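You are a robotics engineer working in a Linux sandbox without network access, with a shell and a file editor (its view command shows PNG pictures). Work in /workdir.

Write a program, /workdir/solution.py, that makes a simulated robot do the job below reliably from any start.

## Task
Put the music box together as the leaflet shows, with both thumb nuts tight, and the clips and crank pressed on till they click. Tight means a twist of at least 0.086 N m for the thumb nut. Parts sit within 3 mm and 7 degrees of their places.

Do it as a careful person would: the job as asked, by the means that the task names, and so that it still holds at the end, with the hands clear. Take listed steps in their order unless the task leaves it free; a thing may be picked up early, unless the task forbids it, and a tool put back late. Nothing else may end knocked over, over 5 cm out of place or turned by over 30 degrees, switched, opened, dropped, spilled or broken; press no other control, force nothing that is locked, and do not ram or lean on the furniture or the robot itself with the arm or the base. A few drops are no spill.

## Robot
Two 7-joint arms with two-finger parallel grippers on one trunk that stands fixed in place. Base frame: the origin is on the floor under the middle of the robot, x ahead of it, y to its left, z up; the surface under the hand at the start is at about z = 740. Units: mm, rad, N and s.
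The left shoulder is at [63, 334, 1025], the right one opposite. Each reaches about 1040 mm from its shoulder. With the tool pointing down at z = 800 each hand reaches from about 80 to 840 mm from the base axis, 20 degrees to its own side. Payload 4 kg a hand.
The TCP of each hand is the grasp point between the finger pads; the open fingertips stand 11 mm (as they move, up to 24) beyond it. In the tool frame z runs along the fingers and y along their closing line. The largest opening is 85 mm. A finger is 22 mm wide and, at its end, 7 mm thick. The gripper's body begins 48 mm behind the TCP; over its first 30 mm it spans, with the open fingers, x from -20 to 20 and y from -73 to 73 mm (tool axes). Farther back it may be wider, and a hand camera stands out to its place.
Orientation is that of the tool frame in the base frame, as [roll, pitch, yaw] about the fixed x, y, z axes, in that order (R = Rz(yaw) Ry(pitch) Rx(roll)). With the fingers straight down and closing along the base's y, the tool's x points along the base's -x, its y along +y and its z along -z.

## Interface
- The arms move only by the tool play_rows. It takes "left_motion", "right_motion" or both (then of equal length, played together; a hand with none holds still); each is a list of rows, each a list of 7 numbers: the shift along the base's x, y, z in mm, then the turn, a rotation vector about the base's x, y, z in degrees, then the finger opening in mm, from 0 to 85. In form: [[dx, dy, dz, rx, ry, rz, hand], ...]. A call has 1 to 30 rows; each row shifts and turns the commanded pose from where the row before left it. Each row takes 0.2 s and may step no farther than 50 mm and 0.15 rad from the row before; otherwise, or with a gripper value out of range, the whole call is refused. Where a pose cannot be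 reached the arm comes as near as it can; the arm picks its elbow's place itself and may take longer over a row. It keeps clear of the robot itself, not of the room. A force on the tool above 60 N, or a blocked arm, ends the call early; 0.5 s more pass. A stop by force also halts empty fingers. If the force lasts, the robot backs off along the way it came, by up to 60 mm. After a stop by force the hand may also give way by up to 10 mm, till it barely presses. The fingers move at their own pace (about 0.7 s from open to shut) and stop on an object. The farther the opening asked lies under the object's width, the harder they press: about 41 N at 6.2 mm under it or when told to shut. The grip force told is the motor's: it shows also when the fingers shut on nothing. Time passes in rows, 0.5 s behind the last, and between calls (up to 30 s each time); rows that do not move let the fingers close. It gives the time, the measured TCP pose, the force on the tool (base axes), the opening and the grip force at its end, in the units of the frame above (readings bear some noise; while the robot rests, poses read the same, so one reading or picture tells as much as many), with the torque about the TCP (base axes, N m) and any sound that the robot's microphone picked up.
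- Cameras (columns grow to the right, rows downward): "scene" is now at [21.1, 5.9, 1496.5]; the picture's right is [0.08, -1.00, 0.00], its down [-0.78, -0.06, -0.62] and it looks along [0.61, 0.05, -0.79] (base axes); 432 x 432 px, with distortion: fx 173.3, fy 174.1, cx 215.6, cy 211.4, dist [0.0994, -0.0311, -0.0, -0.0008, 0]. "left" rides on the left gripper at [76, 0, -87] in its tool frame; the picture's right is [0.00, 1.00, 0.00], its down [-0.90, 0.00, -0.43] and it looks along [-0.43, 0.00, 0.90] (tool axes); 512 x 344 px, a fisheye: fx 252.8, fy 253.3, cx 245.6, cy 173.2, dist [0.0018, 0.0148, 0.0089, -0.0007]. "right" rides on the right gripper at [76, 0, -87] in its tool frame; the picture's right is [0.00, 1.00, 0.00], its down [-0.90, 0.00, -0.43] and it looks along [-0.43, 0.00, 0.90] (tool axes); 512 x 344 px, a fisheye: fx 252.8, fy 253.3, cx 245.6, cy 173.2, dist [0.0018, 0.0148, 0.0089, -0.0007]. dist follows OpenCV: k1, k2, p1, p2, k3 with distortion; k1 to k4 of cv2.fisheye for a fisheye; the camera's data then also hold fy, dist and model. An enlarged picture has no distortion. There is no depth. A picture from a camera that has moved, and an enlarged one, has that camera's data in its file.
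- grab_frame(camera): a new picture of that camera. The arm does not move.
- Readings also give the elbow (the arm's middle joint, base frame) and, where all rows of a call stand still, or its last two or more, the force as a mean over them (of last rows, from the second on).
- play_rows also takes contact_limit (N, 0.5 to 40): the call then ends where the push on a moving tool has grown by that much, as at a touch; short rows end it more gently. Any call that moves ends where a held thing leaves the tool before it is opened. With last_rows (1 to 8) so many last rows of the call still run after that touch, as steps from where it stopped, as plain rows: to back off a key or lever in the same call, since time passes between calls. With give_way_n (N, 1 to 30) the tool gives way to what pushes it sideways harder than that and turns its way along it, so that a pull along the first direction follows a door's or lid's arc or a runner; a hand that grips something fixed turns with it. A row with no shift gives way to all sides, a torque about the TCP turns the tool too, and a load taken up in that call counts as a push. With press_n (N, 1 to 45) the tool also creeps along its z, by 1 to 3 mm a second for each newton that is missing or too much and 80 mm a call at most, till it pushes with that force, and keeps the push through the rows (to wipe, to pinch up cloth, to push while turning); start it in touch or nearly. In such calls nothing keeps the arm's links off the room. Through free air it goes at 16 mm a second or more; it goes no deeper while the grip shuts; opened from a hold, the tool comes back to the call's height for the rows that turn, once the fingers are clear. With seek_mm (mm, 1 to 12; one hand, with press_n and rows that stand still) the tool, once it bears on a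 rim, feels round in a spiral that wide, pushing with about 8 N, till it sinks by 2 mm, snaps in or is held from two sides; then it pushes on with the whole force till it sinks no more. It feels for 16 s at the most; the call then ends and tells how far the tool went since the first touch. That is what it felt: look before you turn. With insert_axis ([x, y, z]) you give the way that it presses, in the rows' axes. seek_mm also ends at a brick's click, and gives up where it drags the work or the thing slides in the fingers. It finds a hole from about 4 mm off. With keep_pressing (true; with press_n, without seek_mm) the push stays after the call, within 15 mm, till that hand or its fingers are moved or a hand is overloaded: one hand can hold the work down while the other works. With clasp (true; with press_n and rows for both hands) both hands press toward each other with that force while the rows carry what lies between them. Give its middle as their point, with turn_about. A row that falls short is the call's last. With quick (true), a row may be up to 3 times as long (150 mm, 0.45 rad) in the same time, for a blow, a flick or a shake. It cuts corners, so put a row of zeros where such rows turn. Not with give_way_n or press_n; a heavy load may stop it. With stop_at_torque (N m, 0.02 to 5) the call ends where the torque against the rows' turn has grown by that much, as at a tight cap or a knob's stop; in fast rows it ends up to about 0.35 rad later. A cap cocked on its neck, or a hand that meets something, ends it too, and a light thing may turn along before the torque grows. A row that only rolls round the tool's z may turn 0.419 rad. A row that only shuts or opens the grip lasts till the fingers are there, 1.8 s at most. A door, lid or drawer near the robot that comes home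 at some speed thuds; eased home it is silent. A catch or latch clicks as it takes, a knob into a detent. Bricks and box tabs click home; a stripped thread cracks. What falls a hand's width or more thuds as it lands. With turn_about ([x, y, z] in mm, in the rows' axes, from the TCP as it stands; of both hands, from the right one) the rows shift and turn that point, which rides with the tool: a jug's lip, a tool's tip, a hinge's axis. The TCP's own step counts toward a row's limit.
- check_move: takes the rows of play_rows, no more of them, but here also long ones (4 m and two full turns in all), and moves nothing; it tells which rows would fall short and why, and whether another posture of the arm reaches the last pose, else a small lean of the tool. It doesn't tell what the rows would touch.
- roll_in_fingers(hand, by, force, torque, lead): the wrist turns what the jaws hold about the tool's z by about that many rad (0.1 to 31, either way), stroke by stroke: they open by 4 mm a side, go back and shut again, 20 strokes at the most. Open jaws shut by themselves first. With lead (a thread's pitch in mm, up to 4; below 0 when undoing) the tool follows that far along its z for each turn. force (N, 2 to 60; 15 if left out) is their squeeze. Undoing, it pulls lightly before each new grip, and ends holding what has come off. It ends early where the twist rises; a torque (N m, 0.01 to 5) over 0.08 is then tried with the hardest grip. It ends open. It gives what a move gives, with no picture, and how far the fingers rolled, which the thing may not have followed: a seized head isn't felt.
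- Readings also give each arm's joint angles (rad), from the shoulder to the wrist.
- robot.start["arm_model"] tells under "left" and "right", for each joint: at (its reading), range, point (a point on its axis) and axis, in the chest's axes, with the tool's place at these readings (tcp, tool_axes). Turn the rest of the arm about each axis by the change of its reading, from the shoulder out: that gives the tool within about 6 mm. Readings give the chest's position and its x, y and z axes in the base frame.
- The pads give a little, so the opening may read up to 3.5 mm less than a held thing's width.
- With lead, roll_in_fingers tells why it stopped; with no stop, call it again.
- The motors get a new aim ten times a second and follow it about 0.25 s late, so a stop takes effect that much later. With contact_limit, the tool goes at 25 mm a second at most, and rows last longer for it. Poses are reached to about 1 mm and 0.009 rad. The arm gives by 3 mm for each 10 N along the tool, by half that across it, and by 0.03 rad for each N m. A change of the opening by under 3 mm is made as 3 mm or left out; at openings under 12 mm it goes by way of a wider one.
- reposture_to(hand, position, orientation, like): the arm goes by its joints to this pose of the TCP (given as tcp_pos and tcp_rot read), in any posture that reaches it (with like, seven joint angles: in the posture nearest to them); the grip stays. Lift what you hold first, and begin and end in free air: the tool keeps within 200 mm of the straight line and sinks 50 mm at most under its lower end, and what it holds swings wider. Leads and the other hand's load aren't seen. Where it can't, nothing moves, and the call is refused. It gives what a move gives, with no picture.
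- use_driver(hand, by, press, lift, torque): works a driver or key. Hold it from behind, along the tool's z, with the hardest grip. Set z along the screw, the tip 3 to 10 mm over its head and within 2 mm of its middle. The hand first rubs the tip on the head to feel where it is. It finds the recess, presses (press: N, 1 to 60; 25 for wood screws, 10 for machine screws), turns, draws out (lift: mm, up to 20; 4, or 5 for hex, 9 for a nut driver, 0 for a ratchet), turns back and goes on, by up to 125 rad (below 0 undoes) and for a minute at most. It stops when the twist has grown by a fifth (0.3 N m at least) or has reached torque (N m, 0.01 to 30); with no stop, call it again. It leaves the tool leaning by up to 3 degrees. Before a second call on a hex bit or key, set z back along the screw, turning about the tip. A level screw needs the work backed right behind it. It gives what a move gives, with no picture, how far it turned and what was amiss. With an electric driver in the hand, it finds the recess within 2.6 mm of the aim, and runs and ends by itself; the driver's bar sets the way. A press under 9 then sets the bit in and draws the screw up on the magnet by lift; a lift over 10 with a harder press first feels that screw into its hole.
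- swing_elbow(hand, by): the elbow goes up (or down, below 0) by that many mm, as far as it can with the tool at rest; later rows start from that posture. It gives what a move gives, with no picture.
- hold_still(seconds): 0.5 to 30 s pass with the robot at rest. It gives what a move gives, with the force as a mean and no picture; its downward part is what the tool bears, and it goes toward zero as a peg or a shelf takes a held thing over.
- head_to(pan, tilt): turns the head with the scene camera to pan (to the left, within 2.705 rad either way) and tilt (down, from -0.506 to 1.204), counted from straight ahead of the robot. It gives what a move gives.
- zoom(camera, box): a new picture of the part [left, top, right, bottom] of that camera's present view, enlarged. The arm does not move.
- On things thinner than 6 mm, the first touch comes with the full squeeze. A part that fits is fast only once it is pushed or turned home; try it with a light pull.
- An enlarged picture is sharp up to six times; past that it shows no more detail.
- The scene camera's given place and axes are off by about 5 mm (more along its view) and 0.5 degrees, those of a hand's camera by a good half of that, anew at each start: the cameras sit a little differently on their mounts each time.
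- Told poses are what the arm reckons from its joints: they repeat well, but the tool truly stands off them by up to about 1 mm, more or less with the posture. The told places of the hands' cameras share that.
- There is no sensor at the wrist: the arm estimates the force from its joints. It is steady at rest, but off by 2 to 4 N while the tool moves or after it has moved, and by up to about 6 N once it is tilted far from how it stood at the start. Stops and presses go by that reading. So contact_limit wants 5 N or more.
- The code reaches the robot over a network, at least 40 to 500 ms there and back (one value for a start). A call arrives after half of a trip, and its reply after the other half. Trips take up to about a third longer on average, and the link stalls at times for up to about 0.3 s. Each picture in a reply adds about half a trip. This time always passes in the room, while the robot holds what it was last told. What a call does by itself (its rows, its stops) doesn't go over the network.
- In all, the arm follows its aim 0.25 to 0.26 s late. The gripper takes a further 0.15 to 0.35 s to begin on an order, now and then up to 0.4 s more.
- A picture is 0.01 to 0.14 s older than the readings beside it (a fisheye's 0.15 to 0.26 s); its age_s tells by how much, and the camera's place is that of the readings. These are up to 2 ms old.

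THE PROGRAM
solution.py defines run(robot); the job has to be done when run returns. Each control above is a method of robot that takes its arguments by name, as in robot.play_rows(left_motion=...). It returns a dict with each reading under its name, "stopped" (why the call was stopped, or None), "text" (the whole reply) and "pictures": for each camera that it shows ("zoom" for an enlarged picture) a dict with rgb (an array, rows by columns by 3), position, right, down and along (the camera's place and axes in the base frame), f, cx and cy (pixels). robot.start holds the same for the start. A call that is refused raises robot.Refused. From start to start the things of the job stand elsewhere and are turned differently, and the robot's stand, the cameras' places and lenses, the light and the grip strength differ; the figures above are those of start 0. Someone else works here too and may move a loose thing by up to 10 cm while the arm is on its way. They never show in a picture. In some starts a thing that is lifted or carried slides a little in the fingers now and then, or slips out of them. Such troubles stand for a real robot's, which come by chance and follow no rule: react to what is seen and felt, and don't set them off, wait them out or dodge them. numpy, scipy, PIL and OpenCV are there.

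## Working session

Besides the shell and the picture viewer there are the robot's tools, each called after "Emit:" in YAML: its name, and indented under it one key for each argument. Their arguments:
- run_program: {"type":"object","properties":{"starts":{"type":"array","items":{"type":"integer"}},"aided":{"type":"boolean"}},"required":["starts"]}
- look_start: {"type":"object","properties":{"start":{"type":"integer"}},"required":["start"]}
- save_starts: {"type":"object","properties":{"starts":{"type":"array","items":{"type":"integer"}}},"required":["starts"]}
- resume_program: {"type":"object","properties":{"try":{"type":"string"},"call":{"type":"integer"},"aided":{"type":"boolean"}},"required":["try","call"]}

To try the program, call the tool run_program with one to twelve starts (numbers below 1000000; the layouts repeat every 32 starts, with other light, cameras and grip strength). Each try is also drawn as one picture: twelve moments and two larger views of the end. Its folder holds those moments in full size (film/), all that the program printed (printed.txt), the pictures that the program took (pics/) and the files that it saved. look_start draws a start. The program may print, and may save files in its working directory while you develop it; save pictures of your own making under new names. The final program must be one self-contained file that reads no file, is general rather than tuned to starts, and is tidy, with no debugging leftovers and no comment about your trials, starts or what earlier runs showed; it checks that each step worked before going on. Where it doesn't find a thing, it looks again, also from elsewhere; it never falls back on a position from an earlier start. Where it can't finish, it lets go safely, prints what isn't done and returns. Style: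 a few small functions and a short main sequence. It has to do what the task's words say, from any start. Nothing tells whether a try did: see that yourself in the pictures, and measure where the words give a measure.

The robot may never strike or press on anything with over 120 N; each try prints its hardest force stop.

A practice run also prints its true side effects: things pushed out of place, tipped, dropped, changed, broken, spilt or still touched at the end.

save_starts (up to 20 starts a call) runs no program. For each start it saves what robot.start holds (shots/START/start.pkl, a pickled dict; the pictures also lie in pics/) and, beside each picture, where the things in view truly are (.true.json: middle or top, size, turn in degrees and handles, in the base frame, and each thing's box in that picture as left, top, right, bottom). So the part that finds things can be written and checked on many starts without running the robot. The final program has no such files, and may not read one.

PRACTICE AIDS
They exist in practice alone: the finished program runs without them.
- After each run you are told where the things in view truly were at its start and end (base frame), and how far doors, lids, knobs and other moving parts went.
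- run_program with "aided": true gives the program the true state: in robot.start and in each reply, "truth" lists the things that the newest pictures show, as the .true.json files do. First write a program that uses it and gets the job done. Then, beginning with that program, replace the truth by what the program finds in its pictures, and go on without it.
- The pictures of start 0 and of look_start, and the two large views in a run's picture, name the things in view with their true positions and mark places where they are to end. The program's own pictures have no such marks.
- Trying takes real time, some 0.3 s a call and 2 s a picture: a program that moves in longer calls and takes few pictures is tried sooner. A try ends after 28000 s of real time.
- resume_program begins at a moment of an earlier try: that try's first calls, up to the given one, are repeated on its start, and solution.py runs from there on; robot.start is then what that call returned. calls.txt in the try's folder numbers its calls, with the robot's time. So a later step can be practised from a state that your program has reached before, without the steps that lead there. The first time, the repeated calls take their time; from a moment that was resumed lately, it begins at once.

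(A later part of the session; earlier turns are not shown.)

```bash
cd /workdir; cat src/10_geometry.py src/20_parts.py
```

```text
"""Puts the music box together as its leaflet shows.

Every part is described as a few solids. Poses come from fitting these solids to enlarged camera pictures;
grasps are planned so that the hand is clear both where a part lies and where it goes. Lengths are in mm.
"""
import itertools
from dataclasses import dataclass, field
from functools import cache, cached_property

import cv2
import numpy as np
from scipy.spatial.transform import Rotation

# ---------------------------------------------------------------- poses (4 x 4 matrices)

O = np.zeros(3)
X, Y, Z = AXES = np.eye(3)
RANDOM = np.random.default_rng(0)
inv = np.linalg.inv


def norm(v):
    return np.linalg.norm(v, axis=-1)


def unit(v):
    return v / np.maximum(norm(v), 1e-9)[..., None]


def dot(a, b):
    return (a * b).sum(-1)


def frame(place=O, axes=AXES):
    pose = np.zeros((*np.broadcast_shapes(np.shape(place)[:-1], np.shape(axes)[:-2]), 4, 4))
    pose[..., :3, :3], pose[..., :3, 3], pose[..., 3, 3] = axes, place, 1
    return pose


def turn(axis, degrees):
    return frame(axes=Rotation.from_rotvec(unit(np.asarray(axis, float)) * np.radians(degrees)[..., None]).as_matrix())


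def apply(pose, points):
    """Points moved by a pose, or by each of many poses."""
    if np.ndim(points) == 1:
        return pose[..., :3, :3] @ points + pose[..., :3, 3]
    return points @ pose[..., :3, :3].swapaxes(-1, -2) + pose[..., None, :3, 3]


def rotvec(pose):
    return Rotation.from_matrix(pose[..., :3, :3]).as_rotvec()


def between(a, b):
    """The angle between two directions, in degrees."""
    return np.degrees(np.arccos(np.clip(dot(unit(a), unit(b)), -1, 1)))


def angle_about(axis, a, b):
    return np.arctan2(dot(axis, np.cross(a, b)), dot(a, b))


def tipping(a, b):
    """The shortest turn that takes direction a to direction b."""
    axis = np.cross(a, b)
    return turn(axis if norm(axis) > 1e-6 else np.cross(a, AXES[np.argmin(np.abs(a))]), between(a, b))


def nudged(pose, twist, about):
    """The pose, turned about a point by twist[:3] (rad) and shifted by twist[3:]."""
    return frame(about + twist[..., 3:], Rotation.from_rotvec(twist[..., :3]).as_matrix()) @ frame(-about) @ pose


def twist_between(a, b, about):
    """The twist with which nudged(a, twist, about) is b."""
    change = b @ inv(a)
    return np.r_[rotvec(change), apply(change, about) - about]


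def apart(a, b):
    """By how many degrees two poses are turned against each other."""
    return np.degrees(np.arccos(np.clip(((a * b)[..., :3, :3].sum((-1, -2)) - 1) / 2, -1, 1)))


def raised(pose, height):
    return frame(np.multiply.outer(height, Z)) @ pose


def beyond(value, easy, limit):
    """A cost that is 0 up to an easy value, grows to 1 at a limit and is endless past it."""
    share = np.maximum((value - easy) / (limit - easy), 0)
    return np.where(share > 1, np.inf, share ** 2)


def spread(low, high, step):
    """The middles of equal pieces, about one step long, between two values."""
    count = max(1, round(abs(high - low) / step))
    return low + (high - low) * (np.arange(count) + 0.5) / count


def directions(count):
    """Directions spread evenly over the sphere."""
    height, angle = spread(-1, 1, 2 / count), np.pi * (3 - 5 ** 0.5) * np.arange(count)
    return np.c_[np.sqrt(1 - height ** 2)[:, None] * np.c_[np.cos(angle), np.sin(angle)], height]


def drawn(weights, count):
    """Indices drawn evenly by weight."""
    return np.searchsorted(np.cumsum(weights), spread(0, 1, 1 / count) * np.sum(weights))


# ---------------------------------------------------------------- solids

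SIGHTS = directions(160)
SAMPLES = 48
COLOURS = {  # least and most brightness, red over green and green over blue: logarithms, counted from the mat's
    'mat': ((-9, -0.1, -0.1), (0.4, 0.07, 0.11)), 'pine': ((-0.9, 0.2, 0.4), (9, 0.42, 0.7)),
    'black': ((-9, 0.03, 0.11), (-0.1, 0.28, 0.38)), 'steel': ((-0.1, 0.03, 0.11), (9, 0.22, 0.4)),
    'brass': ((-9, 0.1, 0.7), (9, 0.48, 9)), 'copper': ((-9, 0.46, 0.45), (9, 0.9, 9)),
    'walnut': ((-9, 0.3, 0.25), (0.4, 0.55, 0.55)), 'red': ((-9, 0.62, 0), (9, 9, 0.45))}


@dataclass
class Box:
    """A box between two corners, with rounded edges (one radius, or one for each axis)."""
    low: tuple
    high: tuple
    colour: str
    fillet: object = 0.0

    def edges(self, step):
        """Yields point, tangent, the normals of the two faces that meet there, and the radius of the rounding."""
        ends, fillet = np.array([self.low, self.high], float), self.fillet * np.ones(3)
        for (a, b, c), i, j in itertools.product(((0, 1, 2), (1, 2, 0), (2, 0, 1)), (0, 1), (0, 1)):
            low, high = ends[:, a] + max(fillet[b], fillet[c]) * np.array([1, -1])
            for along in spread(low, high, step) if high > low + 1 else ():
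                point = along * AXES[a] + ends[i, b] * AXES[b] + ends[j, c] * AXES[c]
                yield point, AXES[a], (2 * i - 1) * AXES[b], (2 * j - 1) * AXES[c], fillet[a]

    def skin(self, step):
        """Yields point and normal all over the surface."""
        ends = np.array([self.low, self.high], float)
        for (a, b, c), i in itertools.product(((0, 1, 2), (1, 2, 0), (2, 0, 1)), (0, 1)):
            for u, v in itertools.product(spread(*ends[:, b], step), spread(*ends[:, c], step)):
                yield ends[i, a] * AXES[a] + u * AXES[b] + v * AXES[c], (2 * i - 1) * AXES[a]


@dataclass
class Lathe:
    """A turned solid along one of the axes; its profile lists (height, radius)."""
    origin: tuple
    axis: int
    profile: list
    colour: str

    def ring(self, height, radius, step):
        along, u, v = np.roll(AXES, -self.axis, 0)
        for angle in spread(0, 2 * np.pi, min(step / radius, 0.5)):
            out = np.cos(angle) * u + np.sin(angle) * v
            yield self.origin + height * along + radius * out, along, out

    def outline(self):
        corners = np.array([(self.profile[0][0], 0), *self.profile, (self.profile[-1][0], 0)], float)
        return corners, unit(np.diff(corners, axis=0)[:, ::-1] * (-1, 1))

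    def edges(self, step):
        corners, normals = self.outline()
        for (height, radius), first, second in zip(corners[1:], normals, normals[1:]):
            for point, along, out in self.ring(height, radius, step):
                yield point, np.cross(along, out), first @ (along, out), second @ (along, out), 0.0
        for (low, radius), (high, other) in zip(corners, corners[1:]):
            if high - low > max(2, 4 * abs(radius - other)):
                for height, side in itertools.product(spread(low, high, step * 0.6), (1, -1)):
                    here = np.interp(height, (low, high), (radius, other))
                    yield self.origin + height * AXES[self.axis], side * AXES[self.axis], 0 * X, 0 * X, here

    def skin(self, step):
        corners, normals = self.outline()
        for a, b, normal in zip(corners, corners[1:], normals):
            for share in spread(0, 1, step / norm(b - a)) if norm(b - a) > step / 3 else ():
                for point, along, out in self.ring(*(a + share * (b - a)), step):
                    yield point, normal @ (along, out)


@dataclass
class Hole:
    """The mouth of a round hole in a face."""
    origin: tuple
    normal: np.ndarray
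    radius: float
    colour: str = ''

    def edges(self, step):
        for point, along, out in Lathe(self.origin, np.argmax(np.abs(self.normal)), [], '').ring(0, self.radius, step / 2):
            yield point, np.cross(along, out), self.normal, self.normal, 0.0


@dataclass
class Panel:
    """A rectangle that shows on a face."""
    low: tuple
    high: tuple
    normal: np.ndarray
    colour: str = ''

    def edges(self, step):
        for point, tangent, first, second, _ in Box(self.low, self.high, '').edges(step):
            if dot(first + second, self.normal) > 0:
                yield point, tangent, self.normal, self.normal, 0.0


class Shape:
    """Solids that make one thing, with points along its edges and over its surface; edges under faint count little."""

    def __init__(self, solids, step=None, faint=0.02):
        self.solids, self.faint, self.aspects = solids, faint, {}
        filled = [s for s in solids if s.colour]
        self.boxes = np.array([(s.low, s.high) for s in filled if isinstance(s, Box)], float).reshape(-1, 2, 3)
        self.rods = np.array([(*s.origin, *AXES[s.axis], a[0], b[0], min(a[1], b[1])) for s in filled if isinstance(s, Lathe)
                              for a, b in zip(s.profile, s.profile[1:]) if b[0] > a[0]], float).reshape(-1, 9)
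        if step:
            self.sample_edges(step)
            self.sample_skin(filled, step * 1.3)

    def sample_edges(self, step):
        edges = [np.array(column, float) for column in zip(*(e for s in self.solids for e in s.edges(step)))]
        point, _, first, second, radius = edges
        over_first, over_second, over_both = (self.contains(point + 0.2 * (a * first + b * second))
                                              for a, b in ((1, -1), (-1, 1), (1, 1)))
        flat = dot(first, second) > 0.99
        inner = over_both & (over_first != over_second)
        keep = (norm(first) == 0) | flat | inner | ~(over_first | over_second | over_both)
        first[inner & over_first] *= -1
        second[inner & over_second] *= -1
        radius[inner] = 0
        self.edges = [column[keep] for column in (*edges, flat)]

    def sample_skin(self, filled, step):
        point, normal, colour = map(np.array, zip(*((p, n, s.colour) for s in filled for p, n in s.skin(step))))
        keep = ~self.contains(point + 0.2 * normal)
        for hole in (s for s in self.solids if isinstance(s, Hole)):
            keep &= norm(point - hole.origin) > hole.radius + 0.5
        self.cloud = np.vstack([point[keep], self.edges[0][norm(self.edges[2]) > 0]])
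        keep &= colour != 'glass'
        self.skin = point[keep], normal[keep], np.array([list(COLOURS).index(name) for name in colour[keep]])
        self.middle = (self.cloud.min(0) + self.cloud.max(0)) / 2
        self.radius = norm(self.cloud - self.middle).max()

    @cached_property
    def opaque(self):
        return Shape([solid for solid in self.solids if solid.colour != 'glass'])

    def distance(self, points):
        """How far points are outside the solids (below 0: inside)."""
        points = points[..., None, :]
        out = np.maximum(self.boxes[:, 0] - points, points - self.boxes[:, 1])
        offset = points - self.rods[:, :3]
        along = dot(offset, self.rods[:, 3:6])
        across = norm(offset - along[..., None] * self.rods[:, 3:6]) - self.rods[:, 8]
        to_rods = np.maximum(across, np.maximum(self.rods[:, 6] - along, along - self.rods[:, 7]))
        return np.concatenate([norm(np.maximum(out, 0)) + np.minimum(out.max(-1), 0), to_rods], -1).min(-1)

    def contains(self, points):
        return self.distance(points) < 0

    def hides(self, points, eye, margin=0.0):
        """Which points the solids, grown by a margin, hide from an eye."""
        start = points[:, None]
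        ray = eye - start + 1e-7
        a, b = (self.boxes[:, 0] - margin - start) / ray, (self.boxes[:, 1] + margin - start) / ray
        hidden = (np.maximum(np.minimum(a, b).max(-1), 0) < np.minimum(np.maximum(a, b).min(-1), 1)).any(1)
        if len(self.rods):
            offset, axis = start - self.rods[:, :3], self.rods[:, 3:6]
            at, rate = dot(offset, axis), dot(ray, axis)
            a, b = (self.rods[:, 6] - margin - at) / rate, (self.rods[:, 7] + margin - at) / rate
            square = dot(ray, ray) - rate ** 2 + 1e-9
            middle = (at * rate - dot(offset, ray)) / square
            half = np.sqrt(np.maximum(middle ** 2 - (dot(offset, offset) - at ** 2 - (self.rods[:, 8] + margin) ** 2) / square, 0))
            hidden |= (np.maximum(np.maximum(np.minimum(a, b), middle - half), 0) < np.minimum(np.maximum(a, b), middle + half)).any(1)
        return hidden

    def outline(self, eye, most=None):
        """Points, tangents and weights of the edges that an eye sees."""
        point, tangent, first, second, radius, flat = self.edges
        sight = unit(eye - point)
        facing_first, facing_second = dot(first, sight), dot(second, sight)
        smooth = norm(first) == 0
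        rim = smooth | (facing_first * facing_second < 0)
        chosen = np.flatnonzero(rim | (np.minimum(facing_first, facing_second) > 0.15))
        if most:
            chosen = chosen[::len(chosen) // most + 1]
        point, tangent, first, second, radius, flat, sight, smooth, rim = (c[chosen] for c in (*self.edges, sight, smooth, rim))
        both = first + second
        out = unit(np.cross(tangent, sight))
        out = np.where(rim[:, None], out * np.where(smooth | (dot(out, both) > 0), 1, -1)[:, None], unit(both))
        probe = point + np.where(smooth[:, None], (radius[:, None] + 0.15) * out, 0.15 * both)
        seen = ~self.hides(probe, eye)
        weight = np.where(rim | flat, 1.0, np.where(dot(first, second) > 0.5, 0.2, 0.35))
        return (point + radius[:, None] * (out - both))[seen], tangent[seen], weight[seen]

    def aspect(self, index):
        """What shows from one of the sights: points on edges, a step along them, beside the shape, on it; its colours."""
        if index not in self.aspects:
            sight = SIGHTS[index]
            eye = self.middle + 600 * sight
            points, tangents, weights = self.outline(eye, 400)
            across = np.cross(tangents, sight)
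            edges = drawn(weights * norm(across), SAMPLES)
            beside = np.vstack([points + side * (2 + self.radius / 25) * unit(across) for side in (1, -1)])
            beside = beside[drawn(~self.hides(beside + 0.5 * (beside - eye), eye, 1.5), SAMPLES)]
            skin, normals, colours = (column[::len(column) // 900 + 1] for column in self.skin)
            facing = np.maximum(normals @ sight, 0) * ~self.hides(skin + 0.2 * normals, eye)
            shown = drawn(facing / np.sqrt(np.bincount(colours, facing)[colours] + 1), SAMPLES)
            self.aspects[index] = np.vstack([points[edges], points[edges] + tangents[edges], beside, skin[shown]]), colours[shown]
        return self.aspects[index]


# ---------------------------------------------------------------- the kit (x to the back, y to the left, z up)

MAT_Z = 748
POSTS = (18, 50), (18, -62)
STUDS = (-34, 16), (-34, -32)
BUSH = -26, 69


def rod(origin, axis, low, high, radius, colour, bevel=0.0):
    ends = [(low, radius - bevel), (low + bevel, radius), (high - bevel, radius), (high, radius - bevel)]
    return Lathe(origin, axis, ends if bevel else ends[1:3], colour)


def mirrored(low, high, axis, *rest):
    """A box and its mirror image."""
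    flip = 1 - 2 * AXES[axis]
    return [Box(low, high, *rest), Box(np.minimum(flip * low, flip * high), np.maximum(flip * low, flip * high), *rest)]


def spins(count):
    return turn(Z, np.arange(count) * 360 / count)


def flipped(turns):
    return np.concatenate([turns, turn(X, 180) @ turns])


@dataclass(eq=False)
class Kind:
    """One kind of part."""
    name: str
    shape: Shape
    colour: str             # the colour that it is spotted by
    twins: np.ndarray       # turns about its origin that make no difference
    ups: list               # its directions that may point up when it lies still; it is set down on the first
    pinches: list           # the ways to take it: middle, closing lines, width
    axis: np.ndarray = None  # what it is round about

    def like(self, pose, other):
        """Of the poses that look the same as one, that which is turned most like another."""
        pose = (pose @ self.twins)[np.argmin(apart(pose @ self.twins, other))]
        if self.axis is None:
            return pose
        return frame(pose[:3, 3], (tipping(other[:3, :3] @ self.axis, pose[:3, :3] @ self.axis) @ other)[:3, :3])


CASE = Shape([
    Box((-68, -105, 3), (68, 105, 39), 'walnut', 3), Box((-49.9, -85, 37), (49.9, 85, 45.9), 'steel', 0.8),
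    Panel((-68, -27.6, 8.4), (-68, 27.6, 32), -X), Panel((-68.3, -94.3, 14.5), (-68.3, -38, 27.3), -X),
    Lathe((*BUSH, 0), 2, [(45.9, 7.85), (62, 7)], 'steel'), Hole((*BUSH, 62), Z, 2.55),
    *(Lathe((*stud, 0), 2, [(45.9, 2.87), (81.2, 2.87), (82, 2.1)], 'steel') for stud in STUDS),
    *(Box((x + a, y - 3.9, 45.9), (x + b, y + 3.9, top), 'steel', 0.5)
      for x, y in POSTS for a, b, top in ((-13, -3.3, 76), (-3.3, 3.3, 67), (3.3, 12.8, 76)))], 3)
BOARD = Shape([
    *CASE.solids, Box((-205, -420, -8), (115, 420, -0.3), 'pine', 2), Box((-199, -414, -1), (109, 414, 0), 'mat'),
    Box((-155, -205, 0), (-125, -175, 14), 'pine'), rod((-125, -275, 0), 2, 0, 10, 2.8, 'pine'),
    Box((-137, -375, 0), (-87, -335, 3), 'pine'), *(Box((-157, y, 0), (-108, y + 8, 8), 'pine') for y in (194, 218)),
    *(Box((x, y, 0), (x + 11, y + 8, 28), 'pine') for x in (40, 59) for y in (270, 382))], 5)
LEAFLET = Shape([Box((0, -210.5, 0), (2, 210.5, 301), 'steel')], 5)
CYLINDER = Kind('pin cylinder', Shape([
    rod(O, 1, -119, 64, 2.8, 'steel'), rod(O, 1, -51.4, 51.4, 5.1, 'steel'),
    rod(O, 1, -42.2, 38, 15.2, 'brass'), rod(O, 1, 38, 43, 17.5, 'brass')], 2.5),
    'brass', spins(1), [Z], [((0, y, 0), [X, -X], 30.4) for y in (0, -15, 15)], Y)
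CLIP = Kind('bearing clip', Shape([
    Box((-16.7, -6, 7.5), (16.7, 6, 17), 'black', 1), *mirrored((13.2, -6, 0), (16.7, 6, 9), 0, 'black', 0.8)], 1.2),
    'black', spins(2), [Y, Z, -Z, X], [((0, 0, 9), [X], 33.4), ((0, 0, 12), [Y], 12), ((0, 0, 12.25), [Z, -Z], 9.5)])
FLYWHEEL = Kind('flywheel', Shape([
    Lathe(O, 2, [(0, 1.7), (0.6, 2.35), (24, 2.35)], 'steel'), rod(O, 2, 24, 36, 11, 'red', 1), rod(O, 2, 36, 38, 3, 'red')], 1.2),
    'red', spins(24), [unit(X + 0.37 * Z), Z, X, -Z], [((0, 0, 30), [Y], 22)], Z)
BLOCK = Kind('comb block', Shape([
    Box((-11, -35, -10), (11, 35, 10), 'copper', 0.6), *(Hole(y * Y + 10 * side, side, 3.6) for y in (-24, 24) for side in (Z, -Z))], 2),
    'copper', flipped(spins(2)), [Z, X, Y], [(O, [X], 22), (15 * Y, [X], 22), (O, [Y], 70)])
COMB = Kind('steel comb', Shape([
    Box((-11, -35, 0), (10.8, 35, 6), 'steel', 0.5), Box((10.8, -33.7, 3.2), (33.3, 33.7, 5), 'steel'),
    *(Hole((0, y, z), side, 3.6) for y in (-24, 24) for z, side in ((0, -Z), (6, Z)))], 2),
    'steel', spins(1), [Z, -Z], [((0, 0, 3), [Y, -Y], 70)])
NUT = Kind('thumb nut', Shape([rod(O, 2, -7.5, 7.5, 11.05, 'brass', 1.55), *(Hole(7.5 * side, side, 3.35) for side in (Z, -Z))], 1.2),
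           'brass', flipped(spins(24)), [Z, X, unit(Z + 0.6 * X)], [(O, [Y], 22)], Z)
DRAWER = Kind('trinket drawer', Shape([
    Box((0, -27, 0), (66, 27, 3), 'pine', 1), *mirrored((0, 24, 3), (66, 27, 22), 1, 'pine', 1),
    *(Box((x, -24, 3), (x + 3, 24, 22), 'pine', 1) for x in (0, 63)), Box((-6.2, -31, -2), (0, 31, 26.3), 'copper', 2),
    Lathe((0, 0, 12), 0, [(-18.2, 4.4), (-16.8, 5.9), (-14.2, 5.9), (-12.2, 3), (-6, 3)], 'brass')], 2.5, faint=0.012),
    'copper', spins(1), [Z, -Z, Y, -Y], [((x, 0, 11), [Y, -Y], 54) for x in (16, 28, 45)])
CRANK = Kind('crank', Shape([
    rod(O, 2, 0, 17.2, 7.95, 'brass'), Hole(O, -Z, 3.3), Box((0, -4.8, 12.7), (30, 4.8, 16.6), 'brass', 0.6),
    Lathe((26, 0, 0), 2, [(16.6, 4), (19.8, 6.4), (36, 6.4), (39.2, 4)], 'black')], 1.2),
    'brass', spins(1), [unit(Z - 0.57 * X), Y, -Y, unit(X + 0.2 * Z), -unit(X + 0.1 * Z), -unit(Z - 0.9 * X), Z],
    [((0, 0, 8), spins(24)[:, :3, 0], 16), ((26, 0, 28), spins(24)[:, :3, 0], 12.8)])
COVER = Kind('clear cover', Shape([
    Box((-53.8, -88.8, 0), (53.8, 88.8, 61.5), 'glass'),
    Lathe(O, 2, [(61.5, 8.5), (63.5, 5.4), (69.8, 5.4), (72.8, 8.8), (80.4, 8.8), (82, 7.3)], 'brass')], 2.5, faint=0.008),
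    'brass', spins(1), [Z], [((0, 0, 76.5), spins(24)[:, :3, 0], 17.6)])


# ---------------------------------------------------------------- the gripper (tool axes)

OPEN = 85.0


def tip_of(gap):
    """How far the fingertips stand beyond the TCP."""
    return np.sqrt(57.15 ** 2 - (gap / 2 - 5.2) ** 2) - 32.3


def pads(gap):
    half, tip = gap / 2, tip_of(gap)
    return Shape([*mirrored((-10.85, half, tip - 37.2), (10.85, half + 6.7, tip - 12), 1, 'black'),
                  *mirrored((-10.85, half, tip - 17), (10.85, half + 6.7, tip), 1, 'black', (0, 4.5, 0))], 1)


def fingers(gap, tip):
    """The pads, and the links behind them."""
    half = gap / 2
    sizes = ((11, 0, 7.5, 38, 0), (7.5, 7, 11, 20, 5), (7.5, 7, 15, 45, 20), (15, 1, 22, 55, 38), (15, 1, 34, 65, 44),
             (20, 0, max(34, 52 - half), 80, 56), (20, 0, max(34, 68 - half), 120, 72))
    return [box for x, inner, outer, back, front in sizes
            for box in mirrored((-x, half + inner, tip - back), (x, half + outer, tip - front), 1, 'black')]


@cache
def hand_points(width, play):
    """Points on the fingers' ends, their links and the rest of the hand, when it is open round a width by some play a side."""
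    solids = fingers(min(width + 2 * play, OPEN), tip_of(width))
    ends = Shape(solids[:4], 4).edges[0]
    return ends[ends[:, 2] > tip_of(width) - 30], Shape(solids[4:10], 9).edges[0], Shape(solids[10:] + BODY, 16).cloud


BODY = [Box((-20, -42, -100), (20, 42, -48), 'black'), Box((-56, -20, -122), (-20, 20, -85), 'black'),
        Box((38, -15, -130), (103, 15, -85), 'black'), Box((38, -45, -175), (85, 45, -138), 'black'),
        rod(O, 2, -220, -100, 39, 'black'), rod(O, 2, -330, -220, 58, 'black')]
```

```bash
cd /workdir && cat src/30_vision.py src/40_arms.py
```

```text
# ---------------------------------------------------------------- pictures

class View:
    """An enlarged picture with the pose of its camera."""

    def __init__(self, picture):
        axes = Rotation.from_matrix(np.column_stack([picture[k] for k in ('right', 'down', 'along')])).as_matrix()
        self.pose = frame(picture['position'], axes)
        self.f, self.centre = picture['f'], np.array([picture['cx'], picture['cy']])
        self.rgb = np.asarray(picture['rgb'], np.float32)
        self.size = np.array(self.rgb.shape[1::-1])
        self.screens = []
        self.slopes = {}

    @property
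    def eye(self):
        return self.pose[:3, 3]

    def project(self, points):
        local = (points - self.eye) @ self.pose[:3, :3]
        return self.centre + self.f * local[..., :2] / np.maximum(local[..., 2:], 1)

    def rays(self, pixels):
        flat = (np.asarray(pixels) - self.centre) / self.f
        return unit(flat @ self.pose[:3, :2].T + self.pose[:3, 2])

    def at_height(self, pixels, height):
        rays = self.rays(pixels)
        return self.eye + rays * ((height - self.eye[2]) / np.minimum(rays[..., 2:], -1e-3))

    def scale(self, point):
        """Pixels to a millimetre at a point."""
        return self.f / max(dot(point - self.eye, self.pose[:3, 2]), 1)

    def shows(self, points):
        """Which points are in the picture and not behind the things listed as its screens."""
        pixels = self.project(points)
        shown = ((pixels > 3) & (pixels < self.size - 4)).all(-1)
        for shape, pose, margin in self.screens:
            back = inv(pose)
            shown &= ~shape.hides(apply(back, points), apply(back, self.eye), margin)
        return shown

    @cached_property
    def colours(self):
        """For each pixel, one bit for each of the colours that it may be."""
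        tones = np.log(cv2.GaussianBlur(self.rgb, (0, 0), 0.7) + 8) @ np.array([[1 / 3, 1, 0], [1 / 3, -1, 1], [1 / 3, 0, -1]])
        usual_mat = np.array([4.35, -0.09, -0.14])
        mat = (np.abs(tones - usual_mat) < (0.7, 0.1, 0.12)).all(-1)
        tones -= np.median(tones[mat], 0) if mat.mean() > 0.02 else usual_mat
        return sum(cv2.inRange(tones, *np.array(ends, float)) & 1 << bit for bit, ends in enumerate(COLOURS.values()))

    def slope(self, blur):
        """Gradients of brightness and, counting more since shadows leave it alone, of hue."""
        if blur not in self.slopes:
            tones = cv2.GaussianBlur((self.rgb + 20) ** 1.5, (0, 0), blur)
            gain = 0.11 * (blur + 0.5) / cv2.dilate(tones, np.ones((6 * blur + 1,) * 2))
            mix = np.array([[0.33, 1.2, 0.8], [0.34, -1.2, 0.8], [0.33, 0, -1.6]], np.float32)
            self.slopes[blur] = [cv2.Sobel(tones, -1, *order) * gain @ mix for order in ((1, 0), (0, 1))]
        return self.slopes[blur]

    def ridges(self, blur, faint):
        """Edge directions at twice their angle, about 1 long on an edge and fading beside it."""
        if (blur, faint) not in self.slopes:
            across, down = self.slope(1)
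            ridges = np.dstack([dot(down, down) - dot(across, across), -2 * dot(across, down)])
            ridges /= cv2.dilate(norm(ridges), np.ones((5, 5)))[..., None] + faint ** 2
            self.slopes[blur, faint] = cv2.GaussianBlur(ridges, (0, 0), blur) * np.hypot(blur / 1.2, 1)
        return self.slopes[blur, faint]

    def nearest_edges(self, pixels, normals, reach, faint):
        """How far along each normal the likeliest edge lies, and how clear it is (0 to 1)."""
        steps = np.linspace(-reach, reach, 2 * int(min(reach, 14)) + 3)
        where = (pixels[:, None] + steps[:, None] * normals[:, None]).astype(np.float32)
        across, down = (cv2.remap(g, where, None, cv2.INTER_LINEAR) for g in self.slope(2 if reach > 14 else 1))
        nx, ny = normals.T[:, :, None, None]
        strength = np.maximum(norm(across * nx + down * ny) - norm(down * nx - across * ny), 0)
        before, here, after = strength[:, :-2], strength[:, 1:-1], strength[:, 2:]
        clear = here ** 2 / (here ** 2 + faint ** 2) * (here >= before) * (here > after)
        best = np.arange(len(pixels)), np.argmax(clear * here ** 0.5 * np.exp(-1.5 * (steps[1:-1] / reach) ** 2), 1)
        lean = (before - after)[best] / np.minimum(2 * (before - 2 * here + after)[best], -1e-9)
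        return steps[1:-1][best[1]] + np.clip(lean, -1, 1) * (steps[1] - steps[0]), clear[best]


def edge_errors(shape, pose, view, reach):
    """For the edge points in sight: the points, their pixels to a mm of movement, errors in pixels, weights, clarity."""
    points, tangents, weights = shape.outline(apply(inv(pose), view.eye))
    points, tangents = apply(pose, points), tangents @ pose[:3, :3].T
    shown = view.shows(points)
    if shown.sum() < 3:
        return None
    points, tangents, weights = points[shown], tangents[shown], weights[shown]
    pixels = view.project(points)
    along = view.project(points + 0.1 * tangents) - pixels
    normals = unit(along)[:, ::-1] * (1, -1)
    rates = np.stack([dot(view.project(points + 0.1 * axis) - pixels, normals) * 10 for axis in AXES], 1)
    errors, clear = view.nearest_edges(pixels, normals, reach, shape.faint)
    return points, rates, errors, weights * np.minimum(10 * norm(along) / norm(rates), 1), clear


def fit(shape, pose, views, reaches=(4, 4, 3, 2, 1.5, 1, 1, 0.7, 0.7), doubt=(20, 20, 20, 15, 15, 15), axes=AXES):
    """Moves a pose till the shape's edges lie on those in the pictures; also gives the share of edges that do.

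    doubt tells how far off the first pose may be: in degrees about the axes, and in mm along them.
    """
    first, shifts = pose, np.zeros((len(views), 3))
    scaled = np.kron(np.eye(2), axes) / np.r_[np.radians(doubt[:3]), doubt[3:]]
    slack = 0.4 if len(views) > 1 else 0.01
    for reach in reaches:
        middle = apply(pose, shape.middle)
        normal = np.eye(6 + shifts.size) / slack ** 2
        normal[:6, :6] = scaled @ scaled.T
        pull = normal @ np.r_[twist_between(pose, first, middle), -shifts.ravel()]
        matched, total = 0.0, 1e-9
        for i, view in enumerate(views):
            scale = view.scale(middle)
            pixels = max(reach * scale, 2.5)
            found = edge_errors(shape, frame(shifts[i]) @ pose, view, pixels)
            if found is None:
                continue
            points, rates, errors, weights, clear = found
            rows = np.zeros((len(points), len(pull)))
            rows[:, :3], rows[:, 3:6], rows[:, 6 + 3 * i:9 + 3 * i] = np.cross(points - middle, rates), rates, rates
            trust = weights * clear / (errors ** 2 + (0.3 * pixels) ** 2) / 4
            normal += rows.T @ (rows * trust[:, None])
            pull += rows.T @ (errors * trust)
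            matched += np.sum(weights * clear * np.exp(-0.5 * (errors / max(1.0, 0.3 * scale)) ** 2))
            total += weights.sum()
        step = np.linalg.solve(normal, pull)
        pose, shifts = nudged(pose, step[:6], middle), shifts + step[6:].reshape(-1, 3)
    return pose, matched / total


def likeness(shape, poses, view, blur, colour=None):
    """How well each of many poses explains a picture, from 0 to 1: by its edges and, if one is named, by colour."""
    def at(image, pixels):
        return cv2.remap(image, pixels, None, cv2.INTER_NEAREST)

    sights = np.einsum('nji,nj->ni', poses[:, :3, :3], view.eye - apply(poses, shape.middle))
    used, which = np.unique(np.argmax(sights @ SIGHTS.T, 1), return_inverse=True)
    points, colours = (np.array(column)[which] for column in zip(*map(shape.aspect, used)))
    local = apply((inv(view.pose) @ poses).astype(np.float32), points.astype(np.float32))
    edges, ahead, beside, skin = np.split((local[..., :2] / local[..., 2:] * view.f + view.centre).astype(np.float32), 4, 1)
    dx, dy = np.moveaxis(ahead - edges, -1, 0)
    ridges = at(view.ridges(round(max(blur * view.scale(apply(poses[0], shape.middle)), 1)), shape.faint), edges)
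    score = np.clip((ridges[..., 0] * (dx * dx - dy * dy) + ridges[..., 1] * 2 * dx * dy) / (dx * dx + dy * dy + 1e-9), 0, 1)
    if colour:
        spilt = at(view.colours, beside) >> list(COLOURS).index(colour) & 1
        score = 0.55 * score + 0.45 * (at(view.colours, skin) >> colours & 1) - 0.45 * spilt
    return score.mean(1)


def search(shape, poses, views, steps, blurs, colour=None):
    """Lets the likeliest of many poses climb by ever smaller random steps (degrees and mm); gives those that end best."""
    def rate(poses, blur):
        return sum(likeness(shape, poses, view, blur, colour) for view in views) / len(views)

    poses = poses[np.argsort(-rate(poses, blurs[0]))]
    for stage, blur in enumerate(blurs):
        poses = np.repeat(poses[:int(52 * 0.5 ** stage) + 8], 30, 0)
        twists = RANDOM.normal(size=(len(poses), 6)) * np.r_[np.radians(steps[:3]), steps[3:]] * 0.7 ** stage
        twists[::30] = 0
        poses = nudged(poses, twists, apply(poses, shape.middle))
        scores = rate(poses, blur).reshape(-1, 30)
        order = np.argsort(-scores.max(1))
        poses = poses[30 * order + scores.argmax(1)[order]]
    return poses


def best(finds):
    """The one of some (pose, score) with the highest score."""
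    return max(finds, key=lambda find: find[1], default=(None, 0))


def match(shape, pose, views, doubt, colour=None, fine=0.7):
    """Finds a shape near a pose that may be off by so many degrees about, and mm along, the axes."""
    doubt = np.array(doubt, float)
    twists = RANDOM.normal(size=(2500, 6)) * np.r_[np.radians(doubt[:3]), doubt[3:]]
    blurs = np.geomspace(max(doubt[3:].max() / 2.5, fine), fine * 0.7, 6)
    guesses = search(shape, nudged(pose, twists, apply(pose, shape.middle)), views, doubt / 3, blurs, colour)
    return best(fit(shape, guess, views, fine * np.array([4, 3, 2, 2, 1.5, 1, 1]), doubt) for guess in (pose, *guesses[:5]))


def resting(shape, up):
    """The pose in which a shape lies on the plane z = 0, its middle over the origin, with one of its directions up."""
    pose = tipping(up, Z) @ frame(-shape.middle)
    return frame(-Z * apply(pose, shape.cloud)[:, 2].min()) @ pose


def scattered(shape, up, count=1200):
    """Such poses turned at random, and leaning a little."""
    rest, leans = resting(shape, up), np.c_[RANDOM.normal(size=(count, 2)) * 3 / shape.radius, np.zeros((count, 4))]
    return turn(Z, RANDOM.uniform(0, 360, count)) @ nudged(rest, leans, apply(rest, shape.middle))


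def patches(view, colour, area):
    """The pixels of each patch of a colour that shows, unscreened, over a level area between two corners."""
    mask = cv2.morphologyEx(view.colours >> list(COLOURS).index(colour) & 1, cv2.MORPH_OPEN, np.ones((3, 3)))
    pixels = np.argwhere(mask)[:, ::-1]
    places = view.at_height(pixels, area[0][2] + 10)
    pixels = pixels[view.shows(places) & ((places > area[0]) & (places < area[1]))[:, :2].all(1)]
    labels = cv2.connectedComponents(cv2.dilate(mask, np.ones((3, 3))))[1][pixels[:, 1], pixels[:, 0]]
    return [pixels[labels == label] for label in np.unique(labels)]


def spot(shape, colour, ups, view, area):
    """Yields a pose and a score for each patch of a shape's colour in a picture, and each way that it may lie."""
    tinted = shape.skin[0][shape.skin[2] == list(COLOURS).index(colour)]
    face, step = np.sort(np.ptp(tinted, axis=0))[1:].prod(), max(1.5, shape.radius / 40)
    steps = np.r_[np.array([60, 60, 100]) * step / shape.radius, step, step, 0.3]
    for pixels, up in itertools.product(patches(view, colour, area), ups):
        if 0.06 < len(pixels) / view.scale(view.at_height(pixels.mean(0), area[0][2])) ** 2 / face < 4:
            poses = frame(Z * area[0][2]) @ scattered(shape, up)
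            middles, aims = apply(poses, tinted.mean(0)), RANDOM.choice(pixels, (3, len(poses))).mean(0)
            poses = frame(view.at_height(aims, middles[:, 2:]) - middles) @ poses
            pose = search(shape, poses, [view], steps, step * np.array([1.5, 1.2, 0.9, 0.7]), colour)[0]
            pose, score = fit(shape, pose, [view], step * np.array([2, 2, 1.5, 1, 1]), 5 * steps)
            yield pose, 0.3 * score + 0.7 * likeness(shape, pose[None], view, 0, colour)[0]


def recognise(kind, pose, views):
    """The pose and score of a part that lies near a pose, whichever way it is turned."""
    shape, step = kind.shape, max(1.5, kind.shape.radius / 40)
    steps = np.r_[np.ones(3) * 90 * step / shape.radius, np.ones(3) * step]
    finds = []
    for turns in [scattered(shape, up, 3000) for up in kind.ups] + [frame(axes=Rotation.random(6000, RANDOM).as_matrix())]:
        middles = apply(pose, shape.middle) + RANDOM.normal(size=(len(turns), 3)) * 4
        guesses = search(shape, frame(middles - apply(turns, shape.middle)) @ turns, views, steps,
                         step * np.array([1.6, 1.2, 0.9, 0.6, 0.4]), kind.colour)
        finds += [fit(shape, guess, views, (3, 2, 2, 1.5, 1, 0.7, 0.7)) for guess in guesses[:2]]
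    area = apply(pose, shape.middle) * (1, 1, 0) + np.array([(-150, -150, -3), (150, 150, -3)])
    spotted, _ = best(spot(shape, kind.colour, kind.ups, views[0], area))
    finds += [match(shape, guess, views, np.r_[steps[:3], 4, 4, 6], kind.colour) for guess in (pose, spotted) if guess is not None]
    return best(finds + [match(shape, best(finds)[0], views, steps)])


# ---------------------------------------------------------------- the robot (poses in the kit's frame)

class Trouble(Exception):
    """A step did not work out."""


class Link:
    """The robot, with its latest readings."""

    def __init__(self, robot):
        self.robot, self.readings = robot, dict(robot.start)

    def call(self, name, **arguments):
        try:
            reply = getattr(self.robot, name)(**arguments)
        except self.robot.Refused as refusal:
            raise Trouble(f'{name} was refused: {refusal}') from None
        self.readings.update(reply)
        return reply


class Camera:
    def __init__(self, link, name):
        self.link, self.name, self.lens = link, name, link.robot.start['pictures'][name]
        self.base = frame(-MAT_Z * Z)   # where the robot stands, as this camera sees the kit
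        self.error = frame()            # how the camera sits off its told place

    def zoom(self, offset, half):
        """An enlarged picture; its offset from the lens's axis and its half width count in focal lengths."""
        half = np.clip(self.lens['f'] * half, 39, 168)
        centre = (self.lens['cx'], self.lens['cy']) + self.lens['f'] * offset
        centre = np.clip(centre, half, self.lens['rgb'].shape[1::-1] - half)
        reply = self.link.call('zoom', camera=self.name, box=np.r_[centre - half, centre + half].round().astype(int).tolist())
        view = View(reply['pictures']['zoom'])
        view.pose = self.base @ view.pose @ self.error
        return view


class Arm(Camera):
    def __init__(self, link, name):
        super().__init__(link, name)
        model = link.readings['arm_model'][name]
        points, axes = np.array(model['point']), np.array(model['axis'])
        limbs = np.diff([*points[1::2], model['tcp']], axis=0)
        self.shoulder, self.lengths = points[1] + link.readings['chest position'], norm(limbs)
        self.outward, self.signs = np.sign(self.shoulder[1]), np.ones(7)
        self.signs[::2] = np.sign(dot(axes[::2], np.array([Z, *limbs])))
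        self.mount = inv(self.pose) @ self.base @ View(self.lens).pose
        self.gap = OPEN

    def read(self, name):
        return self.link.readings[f'{self.name}_{name}']

    @property
    def pose(self):
        return self.base @ frame(self.read('tcp_pos'), Rotation.from_euler('xyz', self.read('tcp_rot')).as_matrix())

    @property
    def home(self):
        return self.base @ frame((330, 560 * self.outward, MAT_Z + 290)) @ turn(X, 180)

    def posture(self, tools):
        """Near enough the joint angles for tool poses, with the elbow up; and where the wrist then is."""
        upper, fore, hand = self.lengths
        tools = inv(self.base) @ tools
        along = tools[..., :3, 2]
        wrist = tools[..., :3, 3] - hand * along - self.shoulder
        span, toward = norm(wrist)[..., None], unit(wrist)
        ahead = np.clip((upper ** 2 - fore ** 2 + span ** 2) / (2 * span * upper), -0.9999, 0.9999)
        first = ahead * toward + np.sqrt(1 - ahead ** 2) * unit(Z - toward[..., 2:] * toward)
        second = unit(wrist - upper * first)
        hinges = np.cross(Z, first), np.cross(first, second), np.cross(second, along)
        joints = [angle_about(Z, Y, hinges[0]), np.radians(between(Z, first)),
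                  angle_about(first, *hinges[:2]), np.radians(between(first, second)),
                  angle_about(second, *hinges[1:]), np.radians(between(second, along)),
                  angle_about(along, hinges[2], -tools[..., :3, 1])]
        return np.stack(joints, -1) * self.signs, wrist + self.shoulder

    def strain(self, tools):
        """How awkward tool poses are for this arm; endless where they are out of its reach."""
        joints, wrist = self.posture(tools)
        joints, span, full = np.abs(joints), norm(wrist - self.shoulder), self.lengths[:2].sum()
        return (2 * beyond(span, full - 70, full - 3) + beyond(span, 360, 275) + beyond(wrist[..., 0], 300, 190)
                + beyond(joints[..., 4], 1.3, 2.5) + beyond(joints[..., 5], 1.6, 1.96) + beyond(joints[..., 5], 0.7, 0.2)
                + beyond(joints[..., 6], 1.8, 2.8) + beyond(-self.outward * wrist[..., 1], 0, 320))

    def rows(self, poses, pace):
        rows, poses = [], inv(self.base) @ np.array(poses)
        for a, b in zip(poses, poses[1:]):
            twist = twist_between(a, b, a[:3, 3])
            count = int(max(norm(twist[3:]) / pace, norm(twist[:3]) / 0.145)) + 1
            rows += [np.r_[twist[3:] / count, np.degrees(twist[:3]) / count, self.gap].tolist()] * count
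        return rows

    def play(self, *poses, pace=35, pause=0, **options):
        """Goes through poses in straight lines, at so many mm a row, and then stands for some rows."""
        rows = self.rows([self.pose, *poses], pace) + [[0.0] * 6 + [self.gap]] * pause
        for start in range(0, len(rows), 30):
            reply = self.link.call('play_rows', **{f'{self.name}_motion': rows[start:start + 30]}, **options)
            if reply['stopped']:
                break
        return reply

    def glide(self, *poses, pace=35):
        """Goes through poses in free air."""
        stopped = self.play(*poses, pace=pace, pause=1)['stopped']
        if stopped:
            raise Trouble(f'the {self.name} arm was stopped: {stopped}')

    def settle(self, tool, within=0.15):
        """Goes to a pose as exactly as the arm can."""
        for _ in range(4):
            self.glide(tool, pace=15)
            if norm((tool - self.pose)[:3, 3]) < within and apart(tool, self.pose) < within:
                break

    def set_gap(self, gap):
        self.gap = float(np.clip(gap, 0, OPEN))
        self.play(pause=3)

    def go_home(self):
        home = inv(self.base) @ self.home
        self.link.call('reposture_to', hand=self.name, position=home[:3, 3].tolist(), like=self.posture(self.home)[0].tolist(),
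                       orientation=Rotation.from_matrix(home[:3, :3]).as_euler('xyz').tolist())

    def picture(self, point, radius):
        """An enlarged picture of a ball of space."""
        sight, gap = apply(inv(self.pose @ self.mount), point), self.read('finger_gap')
        view = self.zoom(np.radians(between(sight, Z)) * unit(sight[:2]), np.arctan(radius / norm(sight)))
        view.tool = view.pose @ inv(self.mount)
        view.screens = [(Shape(fingers(gap, tip_of(gap))), view.tool, 0.7)]
        return view

    def calibrate(self):
        """Finds how the camera truly sits, from where it sees the open fingers."""
        view = self.picture(self.pose[:3, 3], 70)
        view.screens = [(Shape(mirrored((-12, 50, -60), (9, 70, 6), 1, 'black')), view.tool, 0)]
        tool, score = match(pads(self.read('finger_gap')), view.tool, [view], (0.3, 0.3, 0.3, 3.5, 3.5, 3.5), fine=0.5)
        if score < 0.62:
            raise Trouble(f'the {self.name} camera does not show the fingers clearly')
        self.error, self.mount = self.error @ inv(self.mount) @ inv(tool) @ view.pose, inv(tool) @ view.pose
```

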